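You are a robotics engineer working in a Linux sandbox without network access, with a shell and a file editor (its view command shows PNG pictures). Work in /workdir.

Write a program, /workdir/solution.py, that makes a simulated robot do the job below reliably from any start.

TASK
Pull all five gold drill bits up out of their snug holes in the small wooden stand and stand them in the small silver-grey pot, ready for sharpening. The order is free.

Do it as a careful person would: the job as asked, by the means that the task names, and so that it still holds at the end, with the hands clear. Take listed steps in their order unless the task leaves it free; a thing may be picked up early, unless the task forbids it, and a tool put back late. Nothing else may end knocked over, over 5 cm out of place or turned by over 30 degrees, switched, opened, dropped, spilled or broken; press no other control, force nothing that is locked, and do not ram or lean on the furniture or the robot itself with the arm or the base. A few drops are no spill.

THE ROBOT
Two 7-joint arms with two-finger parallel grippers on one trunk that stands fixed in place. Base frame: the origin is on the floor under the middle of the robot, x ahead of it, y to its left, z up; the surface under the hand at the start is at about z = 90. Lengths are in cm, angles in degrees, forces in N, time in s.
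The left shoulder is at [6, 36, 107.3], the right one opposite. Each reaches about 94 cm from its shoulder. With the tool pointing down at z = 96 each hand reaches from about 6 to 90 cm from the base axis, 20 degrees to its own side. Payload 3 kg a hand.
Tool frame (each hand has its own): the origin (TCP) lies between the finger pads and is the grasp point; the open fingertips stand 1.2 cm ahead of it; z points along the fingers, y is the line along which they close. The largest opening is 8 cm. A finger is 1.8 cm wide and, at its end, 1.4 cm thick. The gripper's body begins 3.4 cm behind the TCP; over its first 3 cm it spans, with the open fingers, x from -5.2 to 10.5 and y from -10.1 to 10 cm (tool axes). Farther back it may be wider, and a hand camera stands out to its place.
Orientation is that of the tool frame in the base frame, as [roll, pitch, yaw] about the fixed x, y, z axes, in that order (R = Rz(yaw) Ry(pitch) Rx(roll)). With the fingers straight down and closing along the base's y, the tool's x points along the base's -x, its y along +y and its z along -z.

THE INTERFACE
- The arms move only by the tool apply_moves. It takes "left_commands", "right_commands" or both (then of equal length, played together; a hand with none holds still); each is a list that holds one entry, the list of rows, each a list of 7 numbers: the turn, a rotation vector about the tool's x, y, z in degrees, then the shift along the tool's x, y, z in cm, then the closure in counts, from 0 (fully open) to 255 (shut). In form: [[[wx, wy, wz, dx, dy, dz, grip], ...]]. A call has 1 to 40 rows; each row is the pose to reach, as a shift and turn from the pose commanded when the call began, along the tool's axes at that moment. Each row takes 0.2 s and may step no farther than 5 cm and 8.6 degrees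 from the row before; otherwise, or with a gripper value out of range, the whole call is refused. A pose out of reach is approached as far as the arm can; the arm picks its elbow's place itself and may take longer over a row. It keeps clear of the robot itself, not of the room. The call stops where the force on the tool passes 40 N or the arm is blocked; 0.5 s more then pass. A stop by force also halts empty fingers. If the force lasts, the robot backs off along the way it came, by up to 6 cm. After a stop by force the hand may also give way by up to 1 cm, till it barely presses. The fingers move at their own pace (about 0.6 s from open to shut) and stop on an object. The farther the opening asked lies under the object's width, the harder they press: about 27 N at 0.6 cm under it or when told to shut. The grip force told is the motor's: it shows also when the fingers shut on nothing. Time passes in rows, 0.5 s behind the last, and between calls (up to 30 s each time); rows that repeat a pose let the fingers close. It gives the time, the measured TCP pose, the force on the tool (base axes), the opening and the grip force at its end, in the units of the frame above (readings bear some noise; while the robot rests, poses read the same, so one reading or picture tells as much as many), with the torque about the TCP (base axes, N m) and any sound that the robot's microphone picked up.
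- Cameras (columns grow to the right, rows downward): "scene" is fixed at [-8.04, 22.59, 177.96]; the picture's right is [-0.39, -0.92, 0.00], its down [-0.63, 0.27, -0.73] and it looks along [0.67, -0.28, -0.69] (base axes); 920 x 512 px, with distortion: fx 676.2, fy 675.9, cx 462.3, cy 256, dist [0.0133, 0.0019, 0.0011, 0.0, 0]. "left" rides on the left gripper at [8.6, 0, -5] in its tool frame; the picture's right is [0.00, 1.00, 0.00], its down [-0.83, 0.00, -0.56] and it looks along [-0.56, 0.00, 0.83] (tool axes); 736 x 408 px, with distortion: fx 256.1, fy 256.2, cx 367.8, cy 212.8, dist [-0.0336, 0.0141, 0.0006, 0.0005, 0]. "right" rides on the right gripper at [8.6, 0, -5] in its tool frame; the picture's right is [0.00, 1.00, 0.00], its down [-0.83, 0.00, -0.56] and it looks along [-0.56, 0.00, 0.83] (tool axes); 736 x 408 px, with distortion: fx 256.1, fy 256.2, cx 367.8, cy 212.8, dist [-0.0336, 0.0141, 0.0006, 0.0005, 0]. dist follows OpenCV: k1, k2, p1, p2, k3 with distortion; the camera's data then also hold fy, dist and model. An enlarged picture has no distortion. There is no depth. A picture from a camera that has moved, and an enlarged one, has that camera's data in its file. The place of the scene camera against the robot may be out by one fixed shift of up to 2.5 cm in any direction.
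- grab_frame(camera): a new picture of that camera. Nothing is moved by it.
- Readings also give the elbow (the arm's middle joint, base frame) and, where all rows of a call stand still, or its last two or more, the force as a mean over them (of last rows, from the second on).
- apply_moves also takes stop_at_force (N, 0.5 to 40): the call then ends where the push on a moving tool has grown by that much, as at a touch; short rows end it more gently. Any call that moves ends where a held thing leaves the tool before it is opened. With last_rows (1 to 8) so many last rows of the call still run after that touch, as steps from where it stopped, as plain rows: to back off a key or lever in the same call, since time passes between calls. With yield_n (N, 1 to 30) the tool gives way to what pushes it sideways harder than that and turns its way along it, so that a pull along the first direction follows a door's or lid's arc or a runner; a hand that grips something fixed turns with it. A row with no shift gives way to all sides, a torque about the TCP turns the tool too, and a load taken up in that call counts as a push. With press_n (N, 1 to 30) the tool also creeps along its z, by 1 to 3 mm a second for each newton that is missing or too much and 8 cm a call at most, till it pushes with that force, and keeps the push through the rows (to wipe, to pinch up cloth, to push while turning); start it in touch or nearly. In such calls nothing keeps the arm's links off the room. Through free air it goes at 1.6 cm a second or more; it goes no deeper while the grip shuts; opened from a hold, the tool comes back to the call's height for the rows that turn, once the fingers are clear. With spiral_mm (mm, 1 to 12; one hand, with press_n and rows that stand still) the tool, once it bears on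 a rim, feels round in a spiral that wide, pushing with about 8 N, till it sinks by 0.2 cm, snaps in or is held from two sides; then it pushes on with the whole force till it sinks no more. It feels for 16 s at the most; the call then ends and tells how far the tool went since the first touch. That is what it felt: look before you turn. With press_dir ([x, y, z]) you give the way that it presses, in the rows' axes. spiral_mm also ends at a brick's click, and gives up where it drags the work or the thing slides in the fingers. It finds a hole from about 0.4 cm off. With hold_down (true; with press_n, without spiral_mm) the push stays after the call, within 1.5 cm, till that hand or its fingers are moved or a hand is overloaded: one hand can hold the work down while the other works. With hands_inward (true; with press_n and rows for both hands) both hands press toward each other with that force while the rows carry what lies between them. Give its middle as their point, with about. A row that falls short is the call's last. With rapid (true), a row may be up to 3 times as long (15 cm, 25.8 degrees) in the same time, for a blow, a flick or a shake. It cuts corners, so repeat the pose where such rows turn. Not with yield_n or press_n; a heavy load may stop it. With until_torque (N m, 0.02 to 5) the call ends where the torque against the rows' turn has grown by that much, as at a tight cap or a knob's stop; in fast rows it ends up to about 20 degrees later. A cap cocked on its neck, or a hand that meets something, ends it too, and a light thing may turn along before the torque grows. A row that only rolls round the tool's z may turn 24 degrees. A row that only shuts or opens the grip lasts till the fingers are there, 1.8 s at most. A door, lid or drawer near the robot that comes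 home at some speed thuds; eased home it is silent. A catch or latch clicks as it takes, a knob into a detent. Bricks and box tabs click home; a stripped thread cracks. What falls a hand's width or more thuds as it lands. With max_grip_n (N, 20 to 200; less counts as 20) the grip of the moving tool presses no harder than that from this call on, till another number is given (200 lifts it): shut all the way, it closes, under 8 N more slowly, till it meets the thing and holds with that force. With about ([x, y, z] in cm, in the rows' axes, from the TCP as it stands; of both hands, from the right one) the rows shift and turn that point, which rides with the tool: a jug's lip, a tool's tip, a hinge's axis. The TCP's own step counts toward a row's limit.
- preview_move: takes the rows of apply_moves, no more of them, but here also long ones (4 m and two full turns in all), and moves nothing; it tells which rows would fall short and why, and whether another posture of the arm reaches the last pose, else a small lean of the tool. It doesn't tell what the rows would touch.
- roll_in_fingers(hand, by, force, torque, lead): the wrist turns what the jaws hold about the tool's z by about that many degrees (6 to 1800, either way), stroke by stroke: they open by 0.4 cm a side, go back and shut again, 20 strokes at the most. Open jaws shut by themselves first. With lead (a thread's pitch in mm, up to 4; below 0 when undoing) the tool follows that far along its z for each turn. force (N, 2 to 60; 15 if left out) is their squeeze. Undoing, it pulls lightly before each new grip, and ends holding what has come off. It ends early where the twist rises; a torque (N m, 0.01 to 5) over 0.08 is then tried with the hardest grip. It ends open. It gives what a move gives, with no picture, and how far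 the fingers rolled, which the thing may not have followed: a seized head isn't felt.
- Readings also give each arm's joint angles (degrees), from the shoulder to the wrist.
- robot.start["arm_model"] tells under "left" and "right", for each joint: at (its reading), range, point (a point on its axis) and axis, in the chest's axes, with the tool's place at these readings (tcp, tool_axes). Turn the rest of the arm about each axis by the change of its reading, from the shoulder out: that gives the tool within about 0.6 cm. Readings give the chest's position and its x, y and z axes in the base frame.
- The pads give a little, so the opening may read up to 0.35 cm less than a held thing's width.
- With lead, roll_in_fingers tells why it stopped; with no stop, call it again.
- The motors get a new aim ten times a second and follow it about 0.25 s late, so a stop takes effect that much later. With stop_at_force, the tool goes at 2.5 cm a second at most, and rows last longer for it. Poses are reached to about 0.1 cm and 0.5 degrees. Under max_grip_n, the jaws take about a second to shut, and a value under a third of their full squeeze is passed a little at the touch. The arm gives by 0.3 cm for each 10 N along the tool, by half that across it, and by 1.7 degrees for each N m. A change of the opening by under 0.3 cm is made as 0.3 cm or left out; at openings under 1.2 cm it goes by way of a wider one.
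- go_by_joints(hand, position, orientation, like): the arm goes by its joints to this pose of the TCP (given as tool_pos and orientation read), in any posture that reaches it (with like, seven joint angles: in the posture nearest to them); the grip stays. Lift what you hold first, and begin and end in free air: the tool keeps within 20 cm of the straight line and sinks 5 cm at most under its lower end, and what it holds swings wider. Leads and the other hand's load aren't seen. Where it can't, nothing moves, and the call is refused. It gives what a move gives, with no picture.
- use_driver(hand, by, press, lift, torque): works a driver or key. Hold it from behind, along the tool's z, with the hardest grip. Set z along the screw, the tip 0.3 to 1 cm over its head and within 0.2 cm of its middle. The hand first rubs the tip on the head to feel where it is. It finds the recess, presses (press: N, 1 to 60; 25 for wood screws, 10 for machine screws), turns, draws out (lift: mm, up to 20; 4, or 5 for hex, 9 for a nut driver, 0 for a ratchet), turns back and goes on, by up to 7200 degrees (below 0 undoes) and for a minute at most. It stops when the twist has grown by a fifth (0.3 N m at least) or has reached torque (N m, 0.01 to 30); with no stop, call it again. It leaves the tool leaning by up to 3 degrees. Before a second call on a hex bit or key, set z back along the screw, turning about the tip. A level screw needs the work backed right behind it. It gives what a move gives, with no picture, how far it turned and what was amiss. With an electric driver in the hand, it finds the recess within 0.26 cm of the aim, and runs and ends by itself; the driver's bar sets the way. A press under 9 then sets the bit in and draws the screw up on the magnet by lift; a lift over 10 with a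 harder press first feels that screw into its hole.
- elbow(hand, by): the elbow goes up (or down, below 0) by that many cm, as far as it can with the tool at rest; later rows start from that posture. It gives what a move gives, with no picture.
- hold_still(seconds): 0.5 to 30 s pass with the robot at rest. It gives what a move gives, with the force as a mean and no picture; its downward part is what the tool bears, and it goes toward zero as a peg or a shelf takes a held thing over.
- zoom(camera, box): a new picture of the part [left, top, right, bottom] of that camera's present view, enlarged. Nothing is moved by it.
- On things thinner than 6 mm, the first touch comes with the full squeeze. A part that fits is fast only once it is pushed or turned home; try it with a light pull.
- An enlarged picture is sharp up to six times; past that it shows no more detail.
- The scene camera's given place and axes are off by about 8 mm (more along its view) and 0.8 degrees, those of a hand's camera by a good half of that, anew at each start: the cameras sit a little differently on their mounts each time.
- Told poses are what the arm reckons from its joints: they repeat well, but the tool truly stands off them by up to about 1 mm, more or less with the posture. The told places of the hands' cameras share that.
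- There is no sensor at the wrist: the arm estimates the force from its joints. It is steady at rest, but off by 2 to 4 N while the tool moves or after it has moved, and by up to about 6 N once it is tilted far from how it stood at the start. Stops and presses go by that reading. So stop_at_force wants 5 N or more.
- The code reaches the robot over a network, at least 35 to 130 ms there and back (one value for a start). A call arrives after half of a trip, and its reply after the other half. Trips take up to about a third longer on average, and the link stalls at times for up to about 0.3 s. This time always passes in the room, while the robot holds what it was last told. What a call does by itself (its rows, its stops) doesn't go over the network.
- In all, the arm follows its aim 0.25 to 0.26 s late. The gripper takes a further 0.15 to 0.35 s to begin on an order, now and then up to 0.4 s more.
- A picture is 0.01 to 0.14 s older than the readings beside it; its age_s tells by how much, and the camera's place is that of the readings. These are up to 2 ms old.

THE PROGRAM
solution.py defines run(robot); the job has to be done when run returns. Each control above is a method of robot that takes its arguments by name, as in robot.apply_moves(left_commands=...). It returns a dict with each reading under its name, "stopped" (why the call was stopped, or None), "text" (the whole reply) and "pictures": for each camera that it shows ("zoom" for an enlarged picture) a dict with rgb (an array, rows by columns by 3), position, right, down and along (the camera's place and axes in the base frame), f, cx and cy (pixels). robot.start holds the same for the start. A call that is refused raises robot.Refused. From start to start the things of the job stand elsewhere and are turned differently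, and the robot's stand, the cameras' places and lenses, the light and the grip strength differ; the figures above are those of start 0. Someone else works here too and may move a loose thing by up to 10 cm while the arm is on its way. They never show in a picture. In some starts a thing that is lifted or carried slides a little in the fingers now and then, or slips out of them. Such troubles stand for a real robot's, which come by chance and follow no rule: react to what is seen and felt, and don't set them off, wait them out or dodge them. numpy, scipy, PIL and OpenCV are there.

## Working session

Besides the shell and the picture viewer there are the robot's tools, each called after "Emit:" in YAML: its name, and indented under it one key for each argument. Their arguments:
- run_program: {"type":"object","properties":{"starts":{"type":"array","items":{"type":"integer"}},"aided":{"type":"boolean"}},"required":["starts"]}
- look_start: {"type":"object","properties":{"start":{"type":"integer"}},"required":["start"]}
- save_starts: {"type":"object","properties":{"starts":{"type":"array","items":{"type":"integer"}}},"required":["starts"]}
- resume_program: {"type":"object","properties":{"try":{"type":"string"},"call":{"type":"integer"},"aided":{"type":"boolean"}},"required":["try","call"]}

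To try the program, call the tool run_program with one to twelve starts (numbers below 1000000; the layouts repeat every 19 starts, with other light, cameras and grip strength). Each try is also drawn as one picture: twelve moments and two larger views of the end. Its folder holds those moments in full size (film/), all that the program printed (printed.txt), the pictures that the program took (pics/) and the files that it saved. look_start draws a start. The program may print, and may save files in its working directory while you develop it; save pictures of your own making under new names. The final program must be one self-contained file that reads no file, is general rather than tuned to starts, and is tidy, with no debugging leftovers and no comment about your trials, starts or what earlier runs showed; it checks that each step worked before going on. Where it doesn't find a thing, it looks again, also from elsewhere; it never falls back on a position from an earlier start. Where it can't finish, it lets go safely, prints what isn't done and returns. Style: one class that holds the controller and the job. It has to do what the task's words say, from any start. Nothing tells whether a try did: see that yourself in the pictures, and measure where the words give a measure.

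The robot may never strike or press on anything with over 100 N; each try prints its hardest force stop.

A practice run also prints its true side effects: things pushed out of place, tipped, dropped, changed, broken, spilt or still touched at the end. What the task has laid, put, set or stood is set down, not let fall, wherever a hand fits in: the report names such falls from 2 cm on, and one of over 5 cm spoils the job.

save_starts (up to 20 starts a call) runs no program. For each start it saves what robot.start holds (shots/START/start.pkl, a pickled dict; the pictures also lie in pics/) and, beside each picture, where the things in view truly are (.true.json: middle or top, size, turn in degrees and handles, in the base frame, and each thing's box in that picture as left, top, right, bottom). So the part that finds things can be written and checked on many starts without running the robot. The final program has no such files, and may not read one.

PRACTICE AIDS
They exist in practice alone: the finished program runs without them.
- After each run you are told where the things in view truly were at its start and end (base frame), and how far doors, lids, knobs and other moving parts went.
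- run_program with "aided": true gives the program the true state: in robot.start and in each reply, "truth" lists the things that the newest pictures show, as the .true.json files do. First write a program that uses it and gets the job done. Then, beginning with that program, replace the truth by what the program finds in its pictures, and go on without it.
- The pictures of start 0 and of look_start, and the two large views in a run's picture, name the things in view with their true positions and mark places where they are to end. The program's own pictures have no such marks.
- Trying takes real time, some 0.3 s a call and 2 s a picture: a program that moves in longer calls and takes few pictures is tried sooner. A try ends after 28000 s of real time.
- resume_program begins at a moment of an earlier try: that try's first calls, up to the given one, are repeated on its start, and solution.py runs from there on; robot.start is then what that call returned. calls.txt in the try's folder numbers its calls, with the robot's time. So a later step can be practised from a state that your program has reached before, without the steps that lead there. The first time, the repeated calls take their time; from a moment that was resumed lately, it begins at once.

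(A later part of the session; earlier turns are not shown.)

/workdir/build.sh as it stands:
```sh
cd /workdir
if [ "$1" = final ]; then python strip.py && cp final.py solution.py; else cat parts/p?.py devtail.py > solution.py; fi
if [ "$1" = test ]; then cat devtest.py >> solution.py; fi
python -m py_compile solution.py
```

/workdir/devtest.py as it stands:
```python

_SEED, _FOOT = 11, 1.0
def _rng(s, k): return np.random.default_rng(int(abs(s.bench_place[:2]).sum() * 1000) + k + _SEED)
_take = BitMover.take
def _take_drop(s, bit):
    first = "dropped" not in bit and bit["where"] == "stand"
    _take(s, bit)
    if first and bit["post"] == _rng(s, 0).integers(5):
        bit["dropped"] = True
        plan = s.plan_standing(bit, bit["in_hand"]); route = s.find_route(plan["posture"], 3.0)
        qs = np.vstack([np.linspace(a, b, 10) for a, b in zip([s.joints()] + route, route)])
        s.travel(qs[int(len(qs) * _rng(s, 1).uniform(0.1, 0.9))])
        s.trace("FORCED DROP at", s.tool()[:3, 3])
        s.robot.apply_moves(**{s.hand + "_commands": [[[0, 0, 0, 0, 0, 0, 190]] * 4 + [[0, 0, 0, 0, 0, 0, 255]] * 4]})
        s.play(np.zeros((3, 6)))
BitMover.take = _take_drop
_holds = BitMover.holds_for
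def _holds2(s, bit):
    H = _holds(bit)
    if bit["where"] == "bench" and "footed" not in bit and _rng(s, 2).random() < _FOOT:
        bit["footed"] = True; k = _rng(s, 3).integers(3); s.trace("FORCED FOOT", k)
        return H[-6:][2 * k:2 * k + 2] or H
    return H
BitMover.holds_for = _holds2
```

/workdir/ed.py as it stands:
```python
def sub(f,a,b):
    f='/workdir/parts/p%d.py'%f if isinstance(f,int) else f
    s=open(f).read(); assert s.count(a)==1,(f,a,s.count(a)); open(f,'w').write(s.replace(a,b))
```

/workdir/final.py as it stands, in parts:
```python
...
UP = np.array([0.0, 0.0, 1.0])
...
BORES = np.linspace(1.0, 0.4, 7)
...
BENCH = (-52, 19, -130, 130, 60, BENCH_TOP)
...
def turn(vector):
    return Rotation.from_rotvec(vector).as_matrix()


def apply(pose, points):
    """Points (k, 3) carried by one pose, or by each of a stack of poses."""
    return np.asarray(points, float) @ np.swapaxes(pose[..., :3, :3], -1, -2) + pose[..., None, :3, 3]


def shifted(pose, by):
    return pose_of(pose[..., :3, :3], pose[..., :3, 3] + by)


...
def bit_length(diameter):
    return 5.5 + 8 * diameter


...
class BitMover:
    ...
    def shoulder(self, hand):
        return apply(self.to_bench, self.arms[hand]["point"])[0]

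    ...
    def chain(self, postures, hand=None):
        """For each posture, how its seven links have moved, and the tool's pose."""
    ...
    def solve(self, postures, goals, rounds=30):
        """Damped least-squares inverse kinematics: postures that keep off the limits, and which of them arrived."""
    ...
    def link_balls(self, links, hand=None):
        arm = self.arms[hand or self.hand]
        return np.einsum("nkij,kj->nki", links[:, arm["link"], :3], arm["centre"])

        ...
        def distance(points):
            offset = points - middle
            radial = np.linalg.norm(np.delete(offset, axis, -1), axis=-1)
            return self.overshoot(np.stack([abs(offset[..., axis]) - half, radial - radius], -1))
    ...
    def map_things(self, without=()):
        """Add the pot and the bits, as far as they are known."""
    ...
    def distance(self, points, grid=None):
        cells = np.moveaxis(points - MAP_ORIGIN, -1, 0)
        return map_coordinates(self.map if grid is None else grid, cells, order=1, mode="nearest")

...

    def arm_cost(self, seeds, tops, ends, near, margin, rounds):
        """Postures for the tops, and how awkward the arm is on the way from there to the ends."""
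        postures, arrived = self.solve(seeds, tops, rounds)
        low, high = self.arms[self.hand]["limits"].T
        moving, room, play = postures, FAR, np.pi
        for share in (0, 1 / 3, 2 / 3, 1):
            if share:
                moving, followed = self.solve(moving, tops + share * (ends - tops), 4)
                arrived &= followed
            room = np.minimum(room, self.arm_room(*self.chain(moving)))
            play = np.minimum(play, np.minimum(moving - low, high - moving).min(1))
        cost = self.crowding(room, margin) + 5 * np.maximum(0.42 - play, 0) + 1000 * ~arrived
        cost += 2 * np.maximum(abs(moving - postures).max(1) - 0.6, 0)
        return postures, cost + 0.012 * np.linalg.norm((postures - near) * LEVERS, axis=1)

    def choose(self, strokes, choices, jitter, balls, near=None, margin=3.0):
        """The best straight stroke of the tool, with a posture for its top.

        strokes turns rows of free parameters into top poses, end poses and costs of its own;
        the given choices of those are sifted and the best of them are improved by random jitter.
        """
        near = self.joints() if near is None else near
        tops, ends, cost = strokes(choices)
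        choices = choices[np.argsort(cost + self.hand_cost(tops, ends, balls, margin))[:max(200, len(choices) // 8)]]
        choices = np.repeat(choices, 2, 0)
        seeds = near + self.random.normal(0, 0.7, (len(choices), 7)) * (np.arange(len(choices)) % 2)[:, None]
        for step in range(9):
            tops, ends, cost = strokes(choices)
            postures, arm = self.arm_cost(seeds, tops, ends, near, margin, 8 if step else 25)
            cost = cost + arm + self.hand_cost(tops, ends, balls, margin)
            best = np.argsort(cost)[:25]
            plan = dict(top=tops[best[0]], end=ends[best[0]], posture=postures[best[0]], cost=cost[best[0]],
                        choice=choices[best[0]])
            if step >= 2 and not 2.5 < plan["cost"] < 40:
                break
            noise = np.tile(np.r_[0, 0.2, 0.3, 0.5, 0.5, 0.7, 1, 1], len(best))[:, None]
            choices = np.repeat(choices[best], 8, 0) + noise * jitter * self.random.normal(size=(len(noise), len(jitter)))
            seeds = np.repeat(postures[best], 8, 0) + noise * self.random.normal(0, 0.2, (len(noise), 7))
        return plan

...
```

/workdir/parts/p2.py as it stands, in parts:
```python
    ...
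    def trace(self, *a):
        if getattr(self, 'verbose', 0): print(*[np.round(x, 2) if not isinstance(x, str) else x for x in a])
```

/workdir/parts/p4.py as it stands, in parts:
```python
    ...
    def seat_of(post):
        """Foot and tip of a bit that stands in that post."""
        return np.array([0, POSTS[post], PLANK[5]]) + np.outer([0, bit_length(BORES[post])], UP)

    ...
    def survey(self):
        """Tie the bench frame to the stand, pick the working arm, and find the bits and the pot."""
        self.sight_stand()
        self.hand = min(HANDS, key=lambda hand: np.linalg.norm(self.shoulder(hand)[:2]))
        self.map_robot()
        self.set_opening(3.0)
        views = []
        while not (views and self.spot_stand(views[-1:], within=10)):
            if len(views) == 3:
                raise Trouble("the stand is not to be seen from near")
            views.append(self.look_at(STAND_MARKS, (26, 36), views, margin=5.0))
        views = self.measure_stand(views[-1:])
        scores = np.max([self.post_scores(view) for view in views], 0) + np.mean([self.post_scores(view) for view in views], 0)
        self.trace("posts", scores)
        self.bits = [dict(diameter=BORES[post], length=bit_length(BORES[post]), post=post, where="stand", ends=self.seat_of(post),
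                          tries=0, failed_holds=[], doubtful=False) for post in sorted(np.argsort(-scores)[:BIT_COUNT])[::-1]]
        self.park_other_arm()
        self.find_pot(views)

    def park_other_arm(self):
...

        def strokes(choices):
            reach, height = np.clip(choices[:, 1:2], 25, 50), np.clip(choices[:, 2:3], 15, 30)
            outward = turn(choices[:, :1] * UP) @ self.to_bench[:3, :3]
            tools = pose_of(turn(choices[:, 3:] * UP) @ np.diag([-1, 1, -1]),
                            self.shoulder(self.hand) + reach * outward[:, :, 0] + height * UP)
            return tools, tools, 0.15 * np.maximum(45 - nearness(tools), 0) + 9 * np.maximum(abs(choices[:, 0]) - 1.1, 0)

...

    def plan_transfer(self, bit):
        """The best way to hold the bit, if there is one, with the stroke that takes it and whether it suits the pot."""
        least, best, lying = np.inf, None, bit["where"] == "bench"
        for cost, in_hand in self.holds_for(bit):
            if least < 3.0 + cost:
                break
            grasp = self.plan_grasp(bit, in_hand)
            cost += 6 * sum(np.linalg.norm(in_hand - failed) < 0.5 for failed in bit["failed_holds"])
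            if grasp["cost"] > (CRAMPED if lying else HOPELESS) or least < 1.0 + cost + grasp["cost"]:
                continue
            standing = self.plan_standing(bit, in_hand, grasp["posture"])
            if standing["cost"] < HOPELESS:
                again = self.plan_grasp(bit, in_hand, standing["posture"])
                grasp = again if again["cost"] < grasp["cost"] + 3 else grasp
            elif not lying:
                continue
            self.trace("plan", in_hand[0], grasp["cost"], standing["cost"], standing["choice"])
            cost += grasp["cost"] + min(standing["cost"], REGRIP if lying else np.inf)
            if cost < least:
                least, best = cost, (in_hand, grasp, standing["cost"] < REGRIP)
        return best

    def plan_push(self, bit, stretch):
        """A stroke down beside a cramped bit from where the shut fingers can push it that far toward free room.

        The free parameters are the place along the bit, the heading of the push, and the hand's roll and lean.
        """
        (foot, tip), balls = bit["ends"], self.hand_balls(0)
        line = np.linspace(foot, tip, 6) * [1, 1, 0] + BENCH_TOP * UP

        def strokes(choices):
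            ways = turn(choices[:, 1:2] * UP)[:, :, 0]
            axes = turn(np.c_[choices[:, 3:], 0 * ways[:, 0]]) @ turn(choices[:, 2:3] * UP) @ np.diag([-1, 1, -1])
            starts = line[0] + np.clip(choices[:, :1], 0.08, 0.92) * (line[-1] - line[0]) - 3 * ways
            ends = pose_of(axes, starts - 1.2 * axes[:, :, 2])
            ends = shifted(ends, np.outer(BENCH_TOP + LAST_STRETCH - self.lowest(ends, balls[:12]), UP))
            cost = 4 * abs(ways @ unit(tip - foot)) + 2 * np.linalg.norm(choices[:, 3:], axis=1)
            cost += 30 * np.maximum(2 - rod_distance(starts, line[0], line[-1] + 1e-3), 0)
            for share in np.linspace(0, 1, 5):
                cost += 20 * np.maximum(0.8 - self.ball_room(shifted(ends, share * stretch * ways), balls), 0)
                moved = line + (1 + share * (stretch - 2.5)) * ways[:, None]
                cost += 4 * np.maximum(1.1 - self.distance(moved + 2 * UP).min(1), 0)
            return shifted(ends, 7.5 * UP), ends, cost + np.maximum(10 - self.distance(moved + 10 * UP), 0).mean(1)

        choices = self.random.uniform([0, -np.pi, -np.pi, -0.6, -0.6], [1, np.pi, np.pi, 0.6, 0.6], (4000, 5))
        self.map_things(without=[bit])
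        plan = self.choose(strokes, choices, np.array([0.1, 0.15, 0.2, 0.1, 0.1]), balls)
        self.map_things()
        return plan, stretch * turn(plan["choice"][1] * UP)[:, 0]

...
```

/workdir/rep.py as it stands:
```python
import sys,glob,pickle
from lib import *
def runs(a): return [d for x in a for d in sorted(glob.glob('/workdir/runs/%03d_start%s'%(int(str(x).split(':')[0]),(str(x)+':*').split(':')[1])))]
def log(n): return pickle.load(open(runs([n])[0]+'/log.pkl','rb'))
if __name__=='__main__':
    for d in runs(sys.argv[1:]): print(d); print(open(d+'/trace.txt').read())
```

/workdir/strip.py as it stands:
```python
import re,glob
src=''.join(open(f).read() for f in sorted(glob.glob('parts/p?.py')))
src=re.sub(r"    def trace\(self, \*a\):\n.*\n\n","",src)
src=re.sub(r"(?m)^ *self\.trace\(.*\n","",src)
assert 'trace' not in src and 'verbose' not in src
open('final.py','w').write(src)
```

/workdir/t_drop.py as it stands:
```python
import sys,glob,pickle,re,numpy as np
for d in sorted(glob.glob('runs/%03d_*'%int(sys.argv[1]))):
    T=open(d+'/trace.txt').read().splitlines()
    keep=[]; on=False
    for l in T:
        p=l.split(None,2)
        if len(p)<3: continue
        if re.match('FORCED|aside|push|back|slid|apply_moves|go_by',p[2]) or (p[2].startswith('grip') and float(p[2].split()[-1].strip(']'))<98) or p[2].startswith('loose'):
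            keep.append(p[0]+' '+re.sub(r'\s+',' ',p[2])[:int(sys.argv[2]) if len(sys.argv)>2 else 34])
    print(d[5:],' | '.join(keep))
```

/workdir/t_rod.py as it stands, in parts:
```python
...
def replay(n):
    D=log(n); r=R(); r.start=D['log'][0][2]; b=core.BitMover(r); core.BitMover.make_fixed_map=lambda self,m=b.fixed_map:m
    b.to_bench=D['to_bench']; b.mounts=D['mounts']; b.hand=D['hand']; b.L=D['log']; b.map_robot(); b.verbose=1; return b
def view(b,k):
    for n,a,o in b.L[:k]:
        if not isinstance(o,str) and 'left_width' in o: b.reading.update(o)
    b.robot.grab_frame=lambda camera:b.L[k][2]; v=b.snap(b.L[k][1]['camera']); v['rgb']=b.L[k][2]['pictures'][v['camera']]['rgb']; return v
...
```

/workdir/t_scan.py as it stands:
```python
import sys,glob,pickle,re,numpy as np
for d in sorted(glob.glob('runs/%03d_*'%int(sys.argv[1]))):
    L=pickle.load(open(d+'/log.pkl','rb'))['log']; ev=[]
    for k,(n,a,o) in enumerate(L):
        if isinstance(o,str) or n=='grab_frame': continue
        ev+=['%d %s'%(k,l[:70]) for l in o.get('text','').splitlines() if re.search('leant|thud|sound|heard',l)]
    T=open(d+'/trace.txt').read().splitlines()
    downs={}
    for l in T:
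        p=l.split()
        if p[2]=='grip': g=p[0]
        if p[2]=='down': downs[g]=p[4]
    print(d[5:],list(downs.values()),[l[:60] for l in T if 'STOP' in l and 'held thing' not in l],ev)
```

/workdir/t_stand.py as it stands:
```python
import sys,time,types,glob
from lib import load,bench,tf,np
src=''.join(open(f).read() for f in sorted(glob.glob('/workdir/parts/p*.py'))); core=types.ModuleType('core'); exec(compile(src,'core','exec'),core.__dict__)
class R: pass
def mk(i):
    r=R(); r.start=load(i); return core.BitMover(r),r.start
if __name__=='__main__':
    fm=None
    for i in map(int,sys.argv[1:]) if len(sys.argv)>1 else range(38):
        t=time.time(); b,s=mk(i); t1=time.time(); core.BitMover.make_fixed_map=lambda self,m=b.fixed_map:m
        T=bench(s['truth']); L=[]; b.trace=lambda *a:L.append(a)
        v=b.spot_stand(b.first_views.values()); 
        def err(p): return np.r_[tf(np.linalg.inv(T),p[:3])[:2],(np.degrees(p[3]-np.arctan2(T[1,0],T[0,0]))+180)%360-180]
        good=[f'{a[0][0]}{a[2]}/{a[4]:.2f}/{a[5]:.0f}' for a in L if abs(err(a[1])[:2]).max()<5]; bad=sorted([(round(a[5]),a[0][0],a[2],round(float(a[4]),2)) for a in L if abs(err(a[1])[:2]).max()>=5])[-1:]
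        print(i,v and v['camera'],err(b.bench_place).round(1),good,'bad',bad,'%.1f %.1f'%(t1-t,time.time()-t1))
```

```bash
cd /workdir && sed -i "s/float(p\[2\].split()\[-1\].strip('\]'))/float(p[2].replace(']',' ').split()[-1])/" t_drop.py && python t_drop.py 39 44 && python t_scan.py 39
```

```text
039_start400 66 FORCED DROP at [ 0.76 2.55 111.23] | 81 loose [ 7.61 1.5 90.35 8.37 -10.38 90.46] [0 | 81 FORCED FOOT 2.0 | 81 push 6.8 [-0.08 -1.44 -2.66 0.07 -0.11] [ 1. | 103 loose [ 9.74 -5.21 90.44 8.93 -17.08 90.36]  | 103 push 9.86 [ 0.58 -0.85 -0.29 0.09 -0.25] [ 5 | 125 loose [ 9.82 -5.15 90.43 8.9 -17.01 90.37] [ | 125 push 10.26 [ 0.44 -0.85 -0.11 0.12 -0.18] [  | 149 loose [ 10.71 -5.26 90.48 9.03 -17.04 90.33] | 149 push 10.44 [ 0.81 -0.94 2.57 0.04 -0.48] [ 4 | 170 loose [ 10.79 -5.74 90.42 9.45 -17.56 90.38] | 170 push 11.17 [ 0.44 -0.82 -0.01 0.09 -0.23] [  | 192 loose [ 10.88 -5.71 90.49 9.35 -17.51 90.3 ] | 192 push 10.71 [ 0.54 -0.97 0.01 0.01 -0.18] [ 4 | 219 loose [ 11. -5.86 90.4 9.55 -17.67 90.39] [0 | 219 push 10.59 [ 0.72 -0.9 -0.16 -0.13 -0.13] [  | 243 loose [ 10.78 -5.81 90.39 9.68 -17.66 90.41] | 243 push 10.92 [ 1.06 -0.88 -0.34 -0.24 -0.12] [ | 265 loose [ 11.11 -5.9 90.45 9.85 -17.73 90.36]  | 265 push 11.28 [ 0.63 -0.9 -0.06 -0.08 -0.16] [  | 291 loose [ 11.62 -6.13 90.48 10.01 -17.92 90.33 | 291 push 11.2 [ 0.69 -0.96 0.03 -0.09 -0.21] [ 4 | 311 loose [ 11.47 -5.98 90.39 10.02 -17.79 90.41 | 311 push 11.54 [ 0.78 -0.93 -0.02 -0.16 -0.18] [
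039_start401 65 FORCED DROP at [ -5.73 2.93 115.29] | 79 loose [ -6.11 2.17 90.42 -14.61 -6.16 90.37] | 79 FORCED FOOT 2.0 | 79 push 5.92 [ 0.41 -1.61 -0.06 0.04 0.03] [-0. | 100 loose [ -3.94 -2.85 90.4 -13.83 -9.47 90.4 ] | 108 grip 1.0 0.64 [ 1.5 -0.6 1. ] [-12.83 -8.7 9 | 109 apply_moves stopped in row 8 (left hand): th | 120 loose [ -4.04 -3.46 90.38 -14.09 -9.83 90.42 | 126 grip 1.0 0.0 [0. 0. 0.8] [-13.04 -9.16 91.54 | 140 loose [-10.7 -0.34 90.4 -20.87 -6.52 90.4 ]  | 148 grip 1.0 0.64 [-0.1 -0.5 5.9] [-18.68 -5.18  | 176 apply_moves stopped in row 3 (left hand): it | 176 back [-0.06 0.47 -4.15] | 232 apply_moves stopped in row 5 (left hand): th
039_start402 143 FORCED DROP at [-23.54 -5.3 111.83] | 156 loose [-22.97 -3.21 90.49 -9.87 0.05 90.52]  | 156 FORCED FOOT 2.0 | 163 grip 1.0 0.85 [ 0.3 -1.5 1.1] [-21.81 -2.9 9 | 164 aside 2.39 [-22.01 -4.74 -2.52 0.02] | 181 loose [-22.84 -5.55 90.49 -11.92 2.39 90.51] | 189 grip 1.0 0.85 [ 2.4 -0.1 1.3] [-12.97 1.62 9
039_start403 46 FORCED DROP at [-25.93 -1.68 114.4 ] | 59 loose [-41.34 -3.11 92.17 -51.6 -6.93 90.36] | 64 loose [-41.11 -3.09 92.18 -51.42 -6.77 90.36 | 72 loose [-25.13 -1.8 90.31 -17.05 -9.41 90.39] | 72 FORCED FOOT 2.0 | 72 push 2.46 [ 0.7 0.78 2.21 -0. 0. ] [5.66 5.6 | 91 loose [-23.61 0.03 90.3 -13.48 -4.5 90.4 ] [ | 98 grip 1.0 0.51 [0.3 1.7 0.6] [-14.68 -4.03 91 | 99 apply_moves stopped in row 11 (right hand):  | 108 loose [-21.71 -1.44 90.35 -11.85 -6.54 90.35 | 114 grip 1.0 0.51 [-0.1 0.4 0.2] [-13.04 -6.01 9 | 115 apply_moves stopped in row 7 (right hand): t | 126 loose [-21.35 -1.63 90.33 -11.54 -6.84 90.37 | 133 grip 1.0 0.51 [-2. 1.3 4.4] [-12.68 -6.25 91 | 134 apply_moves stopped in row 5 (right hand): t | 144 loose [-21.22 -1.65 90.33 -11.47 -6.94 90.37 | 152 grip 1.0 0.51 [-0.7 1.1 3.6] [-12.54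 -6.34 9 | 204 slid 0.74 | 206 go_by_joints stopped (right hand): the held  | 220 loose [-20.61 -3.93 90.45 -29.83 -12.66 90.4 | 220 FORCED FOOT 2.0 | 228 grip 1.0 0.7 [ 0.1 0.7 -0.5] [-21.47 -4.68 9 | 229 aside 4.38 [-14.68 -8.78 -1.4 0.03] | 249 loose [-14.24 -9.95 90.42 -16.66 2.51 90.48] | 254 grip 1.0 0.7 [-1.4 0.4 -0.1] [-16.38 1.16 91
039_start404 53 FORCED DROP at [ -9.25 -6.6 113.12] | 66 loose [-10.48 -8.61 90.35 -8.54 -5.42 100.8  | 71 loose [ -9.33 -6.67 90.35 -9.38 -6.66 101.45 | 71 FORCED FOOT 1.0
039_start405 113 FORCED DROP at [ -5.01 4.86 114.98] | 125 loose [ -5.66 4.28 90.66 -16.33 -3.99 90.47] | 125 FORCED FOOT 2.0 | 125 push 5.86 [ 1.09 -1.11 -1.37 0.39 -0.02] [ 3 | 151 loose [ -5.45 3.67 90.48 -13.01 -7.52 90.52] | 157 grip 1.0 0.87 [-1. -0.3 6.5] [-12.28 -6.41 9
039_start406 94 FORCED DROP at [-10.45 2.18 114.47] | 107 loose [-11.04 2.26 90.45 0.09 -0.83 95.72] [ | 115 loose [-11.28 1.98 90.45 -0.02 -0.59 95.73]  | 115 FORCED FOOT 2.0 | 125 grip 1.0 0.78 [-0.5 -1.9 1.4] [-3.76 0.01 94
039_start407 112 FORCED DROP at [ -6.33 -6.64 111.54] | 124 loose [ -9.1 -0.84 90.51 -5.83 -8.35 101.24] | 129 loose [ -2.77 -8.05 91.03 -14.91 -2.18 90.45 | 143 loose [ -6.68 -6.48 90.49 -7.12 -6.56 103.99 | 143 FORCED FOOT 1.0 | 150 apply_moves stopped in row 8 (left hand): th | 162 loose [ -7.29 -10.31 101.97 -5.55 -3.42 90.4 | 167 loose [ -4.12 -3.27 90.5 -12.54 -13.82 90.5  | 176 loose [ 5.75 -8.57 90.4 -4.98 -7.08 98.46] [ | 185 loose [ -3.9 -8.59 90.51 -13.81 0.58 90.49]  | 190 loose [-6.28 -6.76 90.49 -6.42 6.74 90.5 ] [ | 200 loose [ -7.1 -7.02 90.5 -18.49 -14.26 90.5 ] | 209 grip 1.0 0.82 [ 1.3 2.1 -0.3] [-16.29 -12.84
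039_start400 ['0.02', '0.06', '-0.02', '0.1'] [] ['67 heard: thud', '89 the left forearm leant on something, up to 44 N', '136 the left forearm leant on something, up to 15 N', '156 the left forearm leant on something, up to 39 N', '251 the left forearm leant on something, up to 18 N', '275 the left forearm leant on something, up to 20 N', '276 the left forearm leant on something, up to 7 N']
039_start401 ['0.02', '-0.04', '8.62', '0.06', '0.76', '0.49'] ['176 STOP apply_moves stopped in row 3 (left hand): it sank a'] ['66 heard: thud', '85 the left forearm leant on something, up to 47 N']
039_start402 ['0.01', '0.02', '0.01', '0.01', '0.14'] [] ['144 heard: thud']
039_start403 ['0.08', '0.0', '0.02', '3.98', '0.04'] [] ['47 heard: thud', '79 the right forearm leant on something, up to 37 N', '80 the right forearm leant on something, up to 11 N', '206 heard: thud']
039_start404 ['0.01', '0.83', '0.04', '0.01', '0.01'] [] ['54 heard: thud']
039_start405 ['0.03', '0.06', '0.02', '0.02', '1.06'] [] ['114 heard: thud', '134 the right wrist leant on something, up to 34 N', '135 the right wrist leant on something, up to 8 N']
039_start406 ['0.02', '-0.02', '0.05', '3.42', '0.04'] [] ['95 heard: thud']
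039_start407 ['0.04', '-0.03', '0.01', '-0.05', '3.75'] [] ['113 heard: thud']
```

```bash
cd /workdir && cat t_leant2.py; cat t_rod.py | head -30; sed -n '/def chain/,/def stamp(/p' parts/p1.py; sed -n '/def map_robot/,/def map_things/p' parts/p1.py; sed -n '/def arm_room/,/def room_and_height/p' parts/p1.py; sed -n '/def swing/,/try:/p' parts/p3.py
```

```text
from t_rod import *
np.set_printoptions(precision=1,suppress=True,linewidth=170)
for n,ks in (('25:43',(160,161,162)),('25:46',(5,6)),('29:44',(132,133)),('31:43',(81,82)),('31:47',(186,)),('34:211',(228,229,230,232,233,234))):
    b=replay(n); h=b.hand; L=b.arms[h]['link']
    for k in ks:
        o=b.L[k][2]; q=np.radians(o[h+'_joint angles']); links,tools=b.chain(q); C=b.link_balls(links)[0]; g=b.distance(C,b.fixed_map)-b.arms[h]['radius']; g[L<1]=99
        js=np.argsort(g)[:2]; balls=b.hand_balls(1); P=core.apply(tools[0],balls[:,:3]); gh=b.distance(P,b.fixed_map)-balls[:,3]
        print(n,k,b.L[k][0][:5],[l[-42:] for l in o['text'].splitlines() if 'leant' in l],[(int(j),int(L[j]),round(float(g[j]),1),C[j].round().tolist()) for j in js],'hand %.1f'%gh.min(),P[gh.argmin()],str(o['stopped'])[20:60])
from t_stand import *
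from rep import log
from overlay import sheet,cv2
def replay(n):
    D=log(n); r=R(); r.start=D['log'][0][2]; b=core.BitMover(r); core.BitMover.make_fixed_map=lambda self,m=b.fixed_map:m
    b.to_bench=D['to_bench']; b.mounts=D['mounts']; b.hand=D['hand']; b.L=D['log']; b.map_robot(); b.verbose=1; return b
def view(b,k):
    for n,a,o in b.L[:k]:
        if not isinstance(o,str) and 'left_width' in o: b.reading.update(o)
    b.robot.grab_frame=lambda camera:b.L[k][2]; v=b.snap(b.L[k][1]['camera']); v['rgb']=b.L[k][2]['pictures'][v['camera']]['rgb']; return v
def truth(b,k): return {(t['name'][0],min(t['size'])):(tf(b.to_bench,t['centre']),t['tilt']) for t in b.L[k][2]['truth'] if t['name'] in('drill bit','brush pot')}
def show(b,v,at,s=2,h=75):
    im=cv2.resize(v['rgb'],None,fx=s,fy=s,interpolation=cv2.INTER_CUBIC)
    for bit in b.bits:
        if bit['ends'] is not None and bit['where']!='stand': p=np.int32((b.project(v,bit['ends'])+.5)*s); cv2.line(im,tuple(p[0]),tuple(p[1]),(0,255,0),1)
    c=np.int32(b.project(v,np.array([at]))[0]*s).clip(h*s,None); return im[c[1]-h*s:c[1]+h*s,c[0]-h*s:c[0]+h*s]
if __name__=='__main__':
    ims=[]
    for n,k1,k2,ds in(('9:7',76,85,(.6,.7,.8,.9)),('9:3',68,82,(.6,.7,.8)),('9:10',88,100,(.6,.7,.8,.9))):
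        b=replay(n); T=truth(b,k1); b.pot=[p[:2] for k,(p,t) in T.items() if k[0]=='b'][0]
        b.bits=[dict(diameter=d,length=core.bit_length(d),where='pot',ends=np.array([np.r_[b.pot,90.4],np.r_[b.pot,100]])) for d in ds]
        v1=view(b,k1); k2=max(k for k in range(k2+1) if b.L[k][0]=='grab_frame'); b.held=dict(in_hand=np.array([[0,0,12.],[0,0,-1]])); v2=view(b,k2)
        b.pot,sh=b.fit_pot([v1,v2],b.pot); t=time.time(); b.fit_potted([v1,v2]); print(sh,[(T['d',d][0][:2].round(1).tolist(),T['d',d][1]) for d in ds[::-1]],time.time()-t)
        ims+=[show(b,v,np.r_[b.pot,98],h=55) for v in(v1,v2)]
    sheet(ims,6)
    def chain(self, postures, hand=None):
        """For each posture, how its seven links have moved, and the tool's pose."""
        arm = self.arms[hand or self.hand]
        frame, links = self.to_bench, []
        for axis, point, angle in zip(arm["axis"], arm["point"], (np.atleast_2d(postures) - arm["zero"]).T):
            axes = turn(angle[:, None] * axis)
            frame = frame @ pose_of(axes, point - axes @ point)
            links.append(frame)
        return np.stack(links, 1), frame @ arm["tool"]

    def solve(self, postures, goals, rounds=30):
        """Damped least-squares inverse kinematics: postures that keep off the limits, and which of them arrived."""
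        arm = self.arms[self.hand]
        low, high = arm["limits"].T + [[0.2], [-0.2]]
        for _ in range(rounds):
            links, tools = self.chain(postures)
            axes = np.einsum("nkij,kj->nki", links[..., :3, :3], arm["axis"])
            points = np.einsum("nkij,kj->nki", links[..., :3, :3], arm["point"]) + links[..., :3, 3]
            twist = Rotation.from_matrix(goals[..., :3, :3] @ tools[:, :3, :3].transpose(0, 2, 1)).as_rotvec()
            error = np.hstack([(goals[..., :3, 3] - tools[:, :3, 3]) / 30, twist])
            jacobian = np.concatenate([np.cross(axes, tools[:, None, :3, 3] - points) / 30, axes], 2)
            gram = jacobian.transpose(0, 2, 1) @ jacobian + 0.002 * np.eye(6)
            step = (jacobian @ np.linalg.solve(gram, error[..., None]))[..., 0]
            postures = np.clip(postures + step / np.maximum(1, abs(step).max(1, keepdims=True) / 0.4), low, high)
        return postures, abs(error).max(1) < 0.003

    def link_balls(self, links, hand=None):
        arm = self.arms[hand or self.hand]
        return np.einsum("nkij,kj->nki", links[:, arm["link"], :3], arm["centre"])

    # ---------------------------------------------------------------- free room

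    @staticmethod
    def stamp(grid, low, high, distance):
    def map_robot(self):
        """Add the trunk and the resting arm to what is built in."""
        other = self.other_hand()
        self.room_map = self.fixed_map.copy()
        self.stamp_rod(self.room_map, *apply(self.to_bench, [[-8, 0, 60], [-8, 0, 190]]), 7)
        links, tools = self.chain(self.joints(other), other)
        centres = np.vstack([self.link_balls(links, other)[0],
                             apply(tools[0], [[0, 0, -2], [0, -7, -7], [0, 0, -9], [0, 7, -7], [8, 0, -7]])])
        for centre, radius in zip(centres, np.r_[self.arms[other]["radius"] + 3, 8, 8, 9, 8, 7]):
            self.stamp_rod(self.room_map, centre, centre, radius)
        self.map_things()

    def map_contact(self):
        """The arm has been blocked: grow the solid that lies nearest to its links up to them."""
        arm = self.arms[self.hand]
        ways = unit(self.random.normal(size=(200, 1, 3)))
        skin = (self.link_balls(self.chain(self.joints())[0]) + arm["radius"][:, None] * ways)[:, arm["link"] > 1].reshape(-1, 3)
        gaps = self.distance(skin, self.fixed_map)
        if gaps.min() < 3:
            self.stamp_rod(self.fixed_map, skin[gaps.argmin()], skin[gaps.argmin()], 0.3)
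            self.map_robot()

    def map_things(self, without=()):
    def arm_room(self, links, tools):
        """The least gap of the arm's links to the room, and of the hand to its own arm."""
        arm = self.arms[self.hand]
        centres = self.link_balls(links)
        gap = (self.distance(centres) - arm["radius"])[:, arm["link"] > 1].min(1) - 0.7
        corners = apply(tools, [[9.4, 0, -6.8], [0, -8.5, -9], [0, 8.5, -9], [0, 0, 0], [0, 0, 10]])
        inner = arm["link"] < 5
        apart = np.linalg.norm(corners[:, :, None] - centres[:, None, inner], axis=-1) - arm["radius"][inner] - 3.5
        return np.minimum(gap, 3 * apart.min((1, 2)))

    def room_and_height(self, postures, balls):
    def swing(self, start, end, splits=3):
        """Go from one posture to another; a move that is refused is made in halves, a very short one in a straight line."""
        goal = self.chain(end)[1][0]
        pose = np.linalg.inv(self.to_bench) @ goal
        try:
```

```bash
cd /workdir && cat > t_leant3.py <<'E'
from t_rod import *
np.set_printoptions(precision=1,suppress=True,linewidth=170)
for a in sys.argv[1:]:
    n,ks=a.split('@'); k0,k1=map(int,ks.split('-'))
    b=replay(n); h=b.hand; L=b.arms[h]['link']; print(n,'shoulder',b.shoulder(h))
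    for k in range(k0,k1+1):
        if isinstance(b.L[k][2],str) or b.L[k][0]=='grab_frame': continue
        o=b.L[k][2]; q=np.radians(o[h+'_joint angles']); links,tools=b.chain(q); C=b.link_balls(links)[0]; g=b.distance(C,b.fixed_map)-b.arms[h]['radius']; g[L<2]=99
        j=g.argmin(); like=b.L[k][1].get('like')
        print(' ',k,b.L[k][0][:5],[l[-26:] for l in o['text'].splitlines() if 'leant' in l],'ball',j,'L',L[j],'%.1f'%g[j],C[j],'tcp',tools[0,:3,3],'q',np.round(np.degrees(q)).astype(int),'' if like is None else 'dq %.0f'%abs(np.degrees(q)-like).max(),str(o['stopped'] or '')[:40])
E
python t_leant3.py 39:400@86-90 39:400@154-157 39:401@83-87 39:403@77-81 39:405@131-136
```

```text
39:400 shoulder [-69.2  16.9 107.3]
  86 apply [] ball 18 L 4 4.3 [-22.2  10.1 122.1] tcp [ 7.2  3.4 92.4] q [   3   49   12   69  -16   59 -133]  
  87 apply [] ball 18 L 4 3.9 [-22.2  10.1 121.5] tcp [ 7.1  3.4 91.4] q [   3   49   12   70  -17   57 -134]  
  88 apply [] ball 18 L 4 3.9 [-22.2  10.1 121.5] tcp [ 7.1  3.4 91.4] q [   3   49   12   70  -17   58 -134]  
  89 apply ['t on something, up to 44 N'] ball 13 L 3 2.2 [-37.8  16.1 118.3] tcp [ 8.  -3.4 93. ] q [   9   54   12   58  -17   64 -129]  stopped in row 20 (left hand): the arm w
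  90 apply [] ball 13 L 3 3.0 [-38.1  16.5 118.9] tcp [ 7.9 -2.5 93.5] q [   8   53   12   60  -17   63 -130]  
39:400 shoulder [-69.2  16.9 107.3]
  154 apply [] ball 23 L 4 3.5 [-15.7 -11.2 106.5] tcp [  7.1 -12.3  91.8] q [  15   49   10   76  -34   34 -168]  stopped in row 7 (left hand): the force 
  155 apply [] ball 23 L 4 3.4 [-15.7 -11.3 106.8] tcp [  7.  -12.4  92. ] q [  15   48   10   76  -34   34 -168]  
  156 apply ['t on something, up to 39 N'] ball 13 L 3 1.4 [-38.4  12.1 118.8] tcp [  8.9 -15.1  93.8] q [  17   53   11   65  -33   40 -169]  stopped in row 11 (left hand): the arm w
  157 apply [] ball 22 L 4 2.1 [-17.6 -12.4 110. ] tcp [  8.4 -14.5  94.2] q [  16   51   11   68  -33   39 -169]  
39:401 shoulder [-74.  -13.1 107.3]
  83 apply [] ball 23 L 4 4.5 [-17.9 -10.1 114. ] tcp [-9.5  1.6 91.3] q [ -1  31 -12 100   5  51 -18]  
  84 apply [] ball 23 L 4 4.5 [-17.8 -10.1 114. ] tcp [-9.4  1.6 91.4] q [ -1  31 -12  99   4  52 -18]  
  85 apply ['t on something, up to 47 N'] ball 24 L 4 1.5 [-15.9 -13.1 112.5] tcp [-9.2 -3.2 92. ] q [  2  29 -12 101   4  52 -12]  stopped in row 19 (left hand): the arm w
  86 apply [] ball 24 L 4 2.2 [-15.8 -12.4 112.9] tcp [-9.2 -2.4 92.5] q [  2  29 -12 101   4  52 -13]  
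  87 apply [] ball 24 L 4 3.7 [-15.9 -12.3 115.9] tcp [-9.2 -2.4 95.5] q [  2  27 -12 100   3  56 -12]  
39:403 shoulder [-65.1  -5.7 107.3]
  77 apply [] ball 26 L 5 3.9 [-30.4  -9.3 111.9] tcp [-21.6  -9.3  91.2] q [   6   -5  -58  149   -8   34 -126]  
  78 apply [] ball 26 L 5 3.9 [-30.4  -9.3 112. ] tcp [-21.6  -9.2  91.3] q [   6   -5  -57  149   -9   34 -125]  
  79 apply ['t on something, up to 37 N'] ball 24 L 4 -0.3 [-24.9   3.4 111.9] tcp [-16.9  -5.   91.2] q [   9    7  -53  140    8   36 -132]  stopped in row 20 (right hand): the arm 
  80 apply ['t on something, up to 11 N'] ball 24 L 4 0.3 [-25.7   2.8 112.3] tcp [-17.4  -5.4  91.6] q [   9    4  -54  141    6   36 -130]  
  81 apply [] ball 24 L 4 1.8 [-26.5   1.7 115.4] tcp [-17.4  -5.5  94.7] q [   9   -2  -54  140   -3   41 -124]  
39:405 shoulder [-68.9 -20.3 107.3]
  131 apply [] ball 24 L 4 4.0 [-24.3  -0.5 115. ] tcp [-16.9  -1.1  92.5] q [ 16  11   1 129  36  37  67]  
  132 apply [] ball 24 L 4 3.6 [-24.2  -0.2 114.1] tcp [-16.9  -1.   91.5] q [ 20  12  -3 130  38  36  65]  stopped in row 7 (right hand): the force
  133 apply [] ball 24 L 4 3.7 [-24.2  -0.3 114.3] tcp [-16.9  -1.1  91.8] q [ 20  12  -3 130  38  36  65]  
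  134 apply ['t on something, up to 34 N'] ball 27 L 5 0.6 [-18.8 -12.9 111.4] tcp [-14.1  -6.3  91.8] q [ 16  14  -5 126  37  40  60]  stopped in row 19 (right hand): the arm 
  135 apply ['nt on something, up to 8 N'] ball 27 L 5 1.2 [-19.1 -12.3 111.9] tcp [-14.4  -5.7  92.4] q [ 16  13  -5 126  36  40  61]  
  136 apply [] ball 27 L 5 2.4 [-19.2 -12.5 114.7] tcp [-14.5  -5.7  95.3] q [ 16  10  -6 126  34  44  64]  
```

```bash
cd /workdir && python - <<'E'
from t_rod import *
np.set_printoptions(precision=1,suppress=True,linewidth=170)
b=replay('39:400'); h=b.hand; L=b.arms[h]['link']
print(b.L[89][2]['text'][:900])
for k in (88,89,135,136,155,156,250,251,274,275,276):
    o=b.L[k][2]; q=np.radians(o[h+'_joint angles']); links,tools=b.chain(q); C=b.link_balls(links)[0]; g=b.distance(C,b.fixed_map)-b.arms[h]['radius']
    print(k,[l[-10:] for l in o['text'].splitlines() if 'leant' in l],g[8:19],'elbow',core.apply(b.to_bench,[o[h+'_elbow']])[0],'wrist',C[-4],str(o['stopped'])[:60])
print(b.arms[h]['radius'][8:19],L[8:19])
E
```

```text
time: 157.9
left_tool_pos: [83.06, 15.64, 92.92]
left_orientation: [-179.6, -8.0, 28.0]
left_force: [-0.3, -0.3, -0.9]
left_moment: [-0.12, 0.06, 0.01]
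left_width: 0.0
left_grasp_force: 31.8
left_joint angles: [9.2, 54.1, 11.9, 58.4, -17.3, 63.5, -129.1]
left_elbow: [35.69, 29.51, 119.32]
right_tool_pos: [69.46, -35.95, 116.65]
right_orientation: [180.0, 0.0, -180.0]
right_force: [-1.3, -1.4, 0.1]
right_moment: [0.22, -0.02, 0.14]
right_width: 7.99
right_grasp_force: 0.0
right_joint angles: [-2.0, 13.5, 2.4, 86.8, -0.6, 79.7, 0.4]
right_elbow: [21.39, -36.2, 136.09]
left joints allow a turn about the tool's z of: [80.0, -260.0]
the left forearm leant on something, up to 44 N
chest position: [0.01, -0.0, 107.31]
chest axes: [[1.0, 0.0, 0.0], [0.0, 1.0, 0.0], [0.0, 0.0, 1.0]]
hardest press of base, trunk or arm so far: 44 N
stops so far: 1
stopped in row 20 (left hand): the arm was blocked
88 [] [6.7 7.5 7.5 6.4 5.9 4.3 6.3 6.1 5.6 4.3 3.9] elbow [-40.2  13.6 122. ] wrist [ -3.4   4.8 111.3] None
89 ['up to 44 N'] [6.7 7.5 7.1 5.  3.  2.2 4.5 2.9 4.2 3.6 4. ] elbow [-39.5  10.4 119.3] wrist [ -2.6  -1.4 112.7] stopped in row 20 (left hand): the arm was blocked (forearm 
135 [] [6.7 7.5 7.5 6.6 5.2 3.2 7.5 5.1 7.  7.  7. ] elbow [-41.6   3.1 118.3] wrist [ -4.7  -7.9 110.6] None
136 ['up to 15 N'] [6.7 7.5 5.9 6.4 2.7 0.1 6.6 2.8 6.5 6.9 7. ] elbow [-40.5   3.3 115.3] wrist [ -3.6  -9.1 110.6] stopped in row 7 (left hand): the arm was blocked (forearm o
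155 [] [6.7 7.5 7.5 6.6 6.5 4.4 7.4 5.1 5.5 4.6 4.5] elbow [-41.5   8.1 122.2] wrist [ -8.2  -6.9 107.6] None
156 ['up to 39 N'] [6.7 7.5 7.2 6.6 4.3 1.4 6.6 3.1 5.2 5.2 5.8] elbow [-40.7   6.6 119.7] wrist [ -6.6  -9.8 109.2] stopped in row 11 (left hand): the arm was blocked (forearm 
250 [] [6.7 7.5 7.3 6.5 4.2 2.5 7.5 5.7 7.  6.8 6.3] elbow [-41.3   0.7 113. ] wrist [ -3.4  -9.1 110.5] None
251 ['up to 18 N'] [6.7 7.2 5.7 4.9 2.2 0.4 6.9 4.  7.  7.  6.6] elbow [-40.4   2.  111.6] wrist [ -2.8  -9.4 110.5] stopped in row 4 (left hand): the arm was blocked (forearm o
274 [] [6.7 7.5 7.5 6.6 5.  3.2 7.5 6.  7.  7.  7. ] elbow [-41.8   0.7 114.8] wrist [ -3.9  -8.6 110.6] None
275 ['up to 20 N'] [6.7 7.3 5.6 5.4 2.3 0.1 6.8 3.6 7.  7.  7. ] elbow [-40.4   2.2 112.3] wrist [ -2.9  -9.3 110.5] stopped in row 6 (left hand): the arm was blocked (forearm o
276 [' up to 7 N'] [6.7 7.5 7.1 6.6 3.9 2.  7.5 5.1 7.  7.  7. ] elbow [-41.2   1.3 114. ] wrist [ -3.4  -9.1 111. ] None
[6.3 5.5 5.5 6.4 5.8 6.4 5.5 5.5 6.  6.  6. ] [1 2 2 3 3 3 3 3 3 3 4]
```

```bash
cd /workdir && cat > /tmp/e.py <<'E'
from ed import sub
sub(3,'''    def arm_cost(self, seeds, tops, ends, near, margin, rounds):
        """Postures for the tops, and how awkward the arm is on the way from there to the ends."""
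        postures, arrived = self.solve(seeds, tops, rounds)
''','''    def arm_cost(self, seeds, ways, near, margin, rounds):
        """Postures for the first poses of the tool's ways, and how awkward the arm is along these ways."""
        postures, arrived = self.solve(seeds, ways[0], rounds)
''')
sub(3,'''        for share in (0, 1 / 3, 2 / 3, 1):
            if share:
                moving, followed = self.solve(moving, tops + share * (ends - tops), 4)
''','''        for step, tools in enumerate(ways):
            if step:
                moving, followed = self.solve(moving, tools, 4)
''')
sub(3,'''balls, near=None, margin=3.0):
        """The best straight stroke''','''balls, near=None, margin=3.0, onward=None):
        """The best straight stroke''')
sub(3,'''improved by random jitter.
''','''improved by random jitter.
        onward, if given, turns the same rows into shifts that the arm has to make after the stroke.
''')
sub(3,'''            postures, arm = self.arm_cost(seeds, tops, ends, near, margin, 8 if step else 25)
''','''            ways = list(np.linspace(tops, ends, 4))
            if onward:
                ways += [shifted(ends, share * onward(choices)) for share in (1 / 3, 2 / 3, 1)]
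            postures, arm = self.arm_cost(seeds, ways, near, margin, 8 if step else 25)
''')
sub(4,'''        def strokes(choices):
            ways = turn(choices[:, 1:2] * UP)[:, :, 0]
''','''        def pushes(choices):
            return stretch * turn(choices[:, 1:2] * UP)[:, :, 0]

        def strokes(choices):
            ways = pushes(choices) / stretch
''')
sub(4,'''            return shifted(ends, 7.5 * UP), ends, cost + np.maximum(10 - self.distance(moved + 10 * UP), 0).mean(1)
''','''            cost += np.maximum(10 - self.distance(moved + 10 * UP), 0).mean(1)
            cost += 0.4 * np.maximum(np.linalg.norm(moved - self.shoulder(self.hand), axis=-1).mean(1) - 68, 0)
            cost += 1.5 * np.maximum(BENCH[0] + 8 - moved[..., 0].min(1), 0)
            return shifted(ends, 7.5 * UP), ends, cost
''')
sub(4,'''np.array([0.1, 0.15, 0.2, 0.1, 0.1]), balls)
        self.map_things()
        return plan, stretch * turn(plan["choice"][1] * UP)[:, 0]''','''np.array([0.1, 0.15, 0.2, 0.1, 0.1]), balls, onward=pushes)
        self.map_things()
        return plan, pushes(plan["choice"][None])[0]''')
E
PYTHONPATH=. python /tmp/e.py && grep -n "arm_cost" parts/*.py && cat > t_push2.py <<'E'
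from t_rod import *
import re,glob
np.set_printoptions(precision=1,suppress=True,linewidth=170)
for n,ks in (('39:400',(81,103,311)),('39:401',(79,)),('39:403',(72,)),('39:405',(125,)),('36:186',(100,))):
    b=replay(n); b.trace=lambda *a:None; r,s=n.split(':'); T=open('runs/%03d_start%s/trace.txt'%(int(r),s)).read().splitlines()
    for k in ks:
        l=[l for l in T if l.startswith('%d '%k) and ' loose ' in l][0]; e=np.array(re.findall(r'-?\d+\.\d*',l.split('loose')[1])[:6],float).reshape(2,3)
        view(b,k); L=np.linalg.norm(e[1]-e[0]); d=round((L-5.5)/8,1)
        pot=[core.apply(b.to_bench,[t['centre']])[0,:2] for kk in range(k) if isinstance(b.L[kk][2],dict) for t in b.L[kk][2].get('truth',[]) if t['name']=='brush pot'][-1]
        bit=dict(diameter=d,length=L,ends=e,where='bench',post=int(round((1-d)*10)),failed_holds=[])
        b.bits=[bit]+[dict(diameter=core.BORES[p],length=core.bit_length(core.BORES[p]),post=p,where='stand',ends=b.seat_of(p)) for p in range(bit['post'])]
        b.pot=None; b.pot=pot; b.map_things(); t=time.time(); tr=b.plan_transfer(bit); t1=time.time(); p,push=b.plan_push(bit,8.)
        print(n,k,e[:,:2].ravel(),'pot',pot,'transfer',None if not tr else (tr[0][0],round(tr[1]['cost'],1),tr[2]),'push %.1f'%p['cost'],push[:2],'%.0f+%.0fs'%(t1-t,time.time()-t1))
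E
sh build.sh && python t_push2.py
```

```text
parts/p3.py:152:    def arm_cost(self, seeds, ways, near, margin, rounds):
parts/p3.py:184:            postures, arm = self.arm_cost(seeds, ways, near, margin, 8 if step else 25)
39:400 81 [  7.6   1.5   8.4 -10.4] pot [-9.3  1.9] transfer None push 13.9 [ 0.8 -8. ] 5+1s
39:400 103 [  9.7  -5.2   8.9 -17.1] pot [-9.3  1.9] transfer None push 61.9 [-5.  -6.2] 4+1s
39:400 311 [ 11.5  -6.   10.  -17.8] pot [-9.3  1.9] transfer None push 87.8 [-0.  8.] 4+1s
39:401 79 [ -6.1   2.2 -14.6  -6.2] pot [-15.2   7.2] transfer (array([-10.1,   0. ,   3.6]), np.float64(2.1), np.True_) push 6.3 [ 0.2 -8. ] 14+2s
39:403 72 [-25.1  -1.8 -17.1  -9.4] pot [-30.8  -6. ] transfer (array([-9.8,  0. ,  0.9]), np.float64(2.6), np.True_) push 2.8 [5.5 5.8] 7+2s
39:405 125 [ -5.7   4.3 -16.3  -4. ] pot [-12.9   4. ] transfer (array([-11.7,   0. ,   3.7]), np.float64(2.8), np.True_) push 6.6 [ 3.5 -7.2] 5+2s
36:186 100 [-37.1  16.7 -43.7  26.6] pot [-33.4  12.8] transfer None push 13.3 [-0.7 -8. ] 5+2s
```

```bash
cd /workdir && python - <<'E'
import glob,re
n=0;tot=0;ev=[]
for d in sorted(glob.glob('runs/0[1-9]*_*')):
    r=int(d[5:8])
    if r<17: continue
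    try: T=open(d+'/trace.txt').read().splitlines()
    except Exception: continue
    n+=1; last=None; out=[]
    for i,l in enumerate(T):
        p=l.split()
        if len(p)>2 and p[2]=='grip': z=float(l.replace(']',' ').split()[-1]); last=('stand' if z>98 else 'bench',int(p[0]))
        if 'FORCED DROP' in l: last=None
        if 'held thing left' in l and last and last[0]=='stand':
            nxt=[x for x in T[i+1:] if ' grip ' in x or ' loose ' in x or ' potted ' in x][:1]
            what=nxt[0].split()[2] if nxt else '-'
            s=what
            if what=='loose':
                Ls=[]
                for x in T[i+1:]:
                    if ' loose ' in x: Ls.append(x)
                    if ' grip ' in x or ' push ' in x: break
                s+=str([round(float(v)) for v in re.findall(r'-?\d+\.\d*',Ls[-1].split('loose')[1])[:6]])
            out.append('+%d%s:%s'%(int(p[0])-last[1],p[2][0],s)); last=None
    if out: print(d[5:],*out)
print(n)
E
```

```text
019_start35 +1a:grip
022_start42 +2g:loose[-4, 10, 90, -8, 20, 90] +1a:grip
022_start51 +2g:loose[-12, -3, 90, -2, -11, 90]
023_start51 +1a:grip
023_start89 +1a:grip
025_start45 +1a:grip
025_start47 +1a:grip
025_start48 +1a:grip +3g:loose[-27, -9, 90, -16, -17, 90]
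029_start48 +1a:grip +4g:loose[-38, -4, 90, -28, -9, 90]
031_start47 +3g:loose[-38, 4, 90, -29, -6, 91]
031_start49 +1a:grip +1a:grip
032_start49 +4g:loose[-34, -6, 90, -46, -5, 92]
032_start57 +1a:grip +1a:grip
033_start166 +1a:grip
033_start167 +4g:loose[-29, 17, 90, -39, 16, 90] +1a:grip +1a:grip
033_start169 +2g:loose[-3, 0, 91, -3, 0, 102]
033_start177 +1a:grip
034_start202 +1a:grip
034_start205 +1a:grip +1a:grip
034_start211 +1a:grip +1a:grip +2g:loose[-5, 2, 90, -14, 11, 91]
035_start204 +1a:grip +1a:grip
036_start186 +1a:grip +1a:grip
039_start401 +1a:grip
039_start403 +3g:loose[-21, -4, 90, -30, -13, 90]
039_start407 +1a:loose[-7, -7, 90, -18, -14, 90]
121
```

```bash
cd /workdir && sed -i 's/^_SEED, _FOOT = .*/_SEED, _FOOT = 23, 0.5/' devtest.py && sh build.sh test && echo ok
```

```text
ok
```

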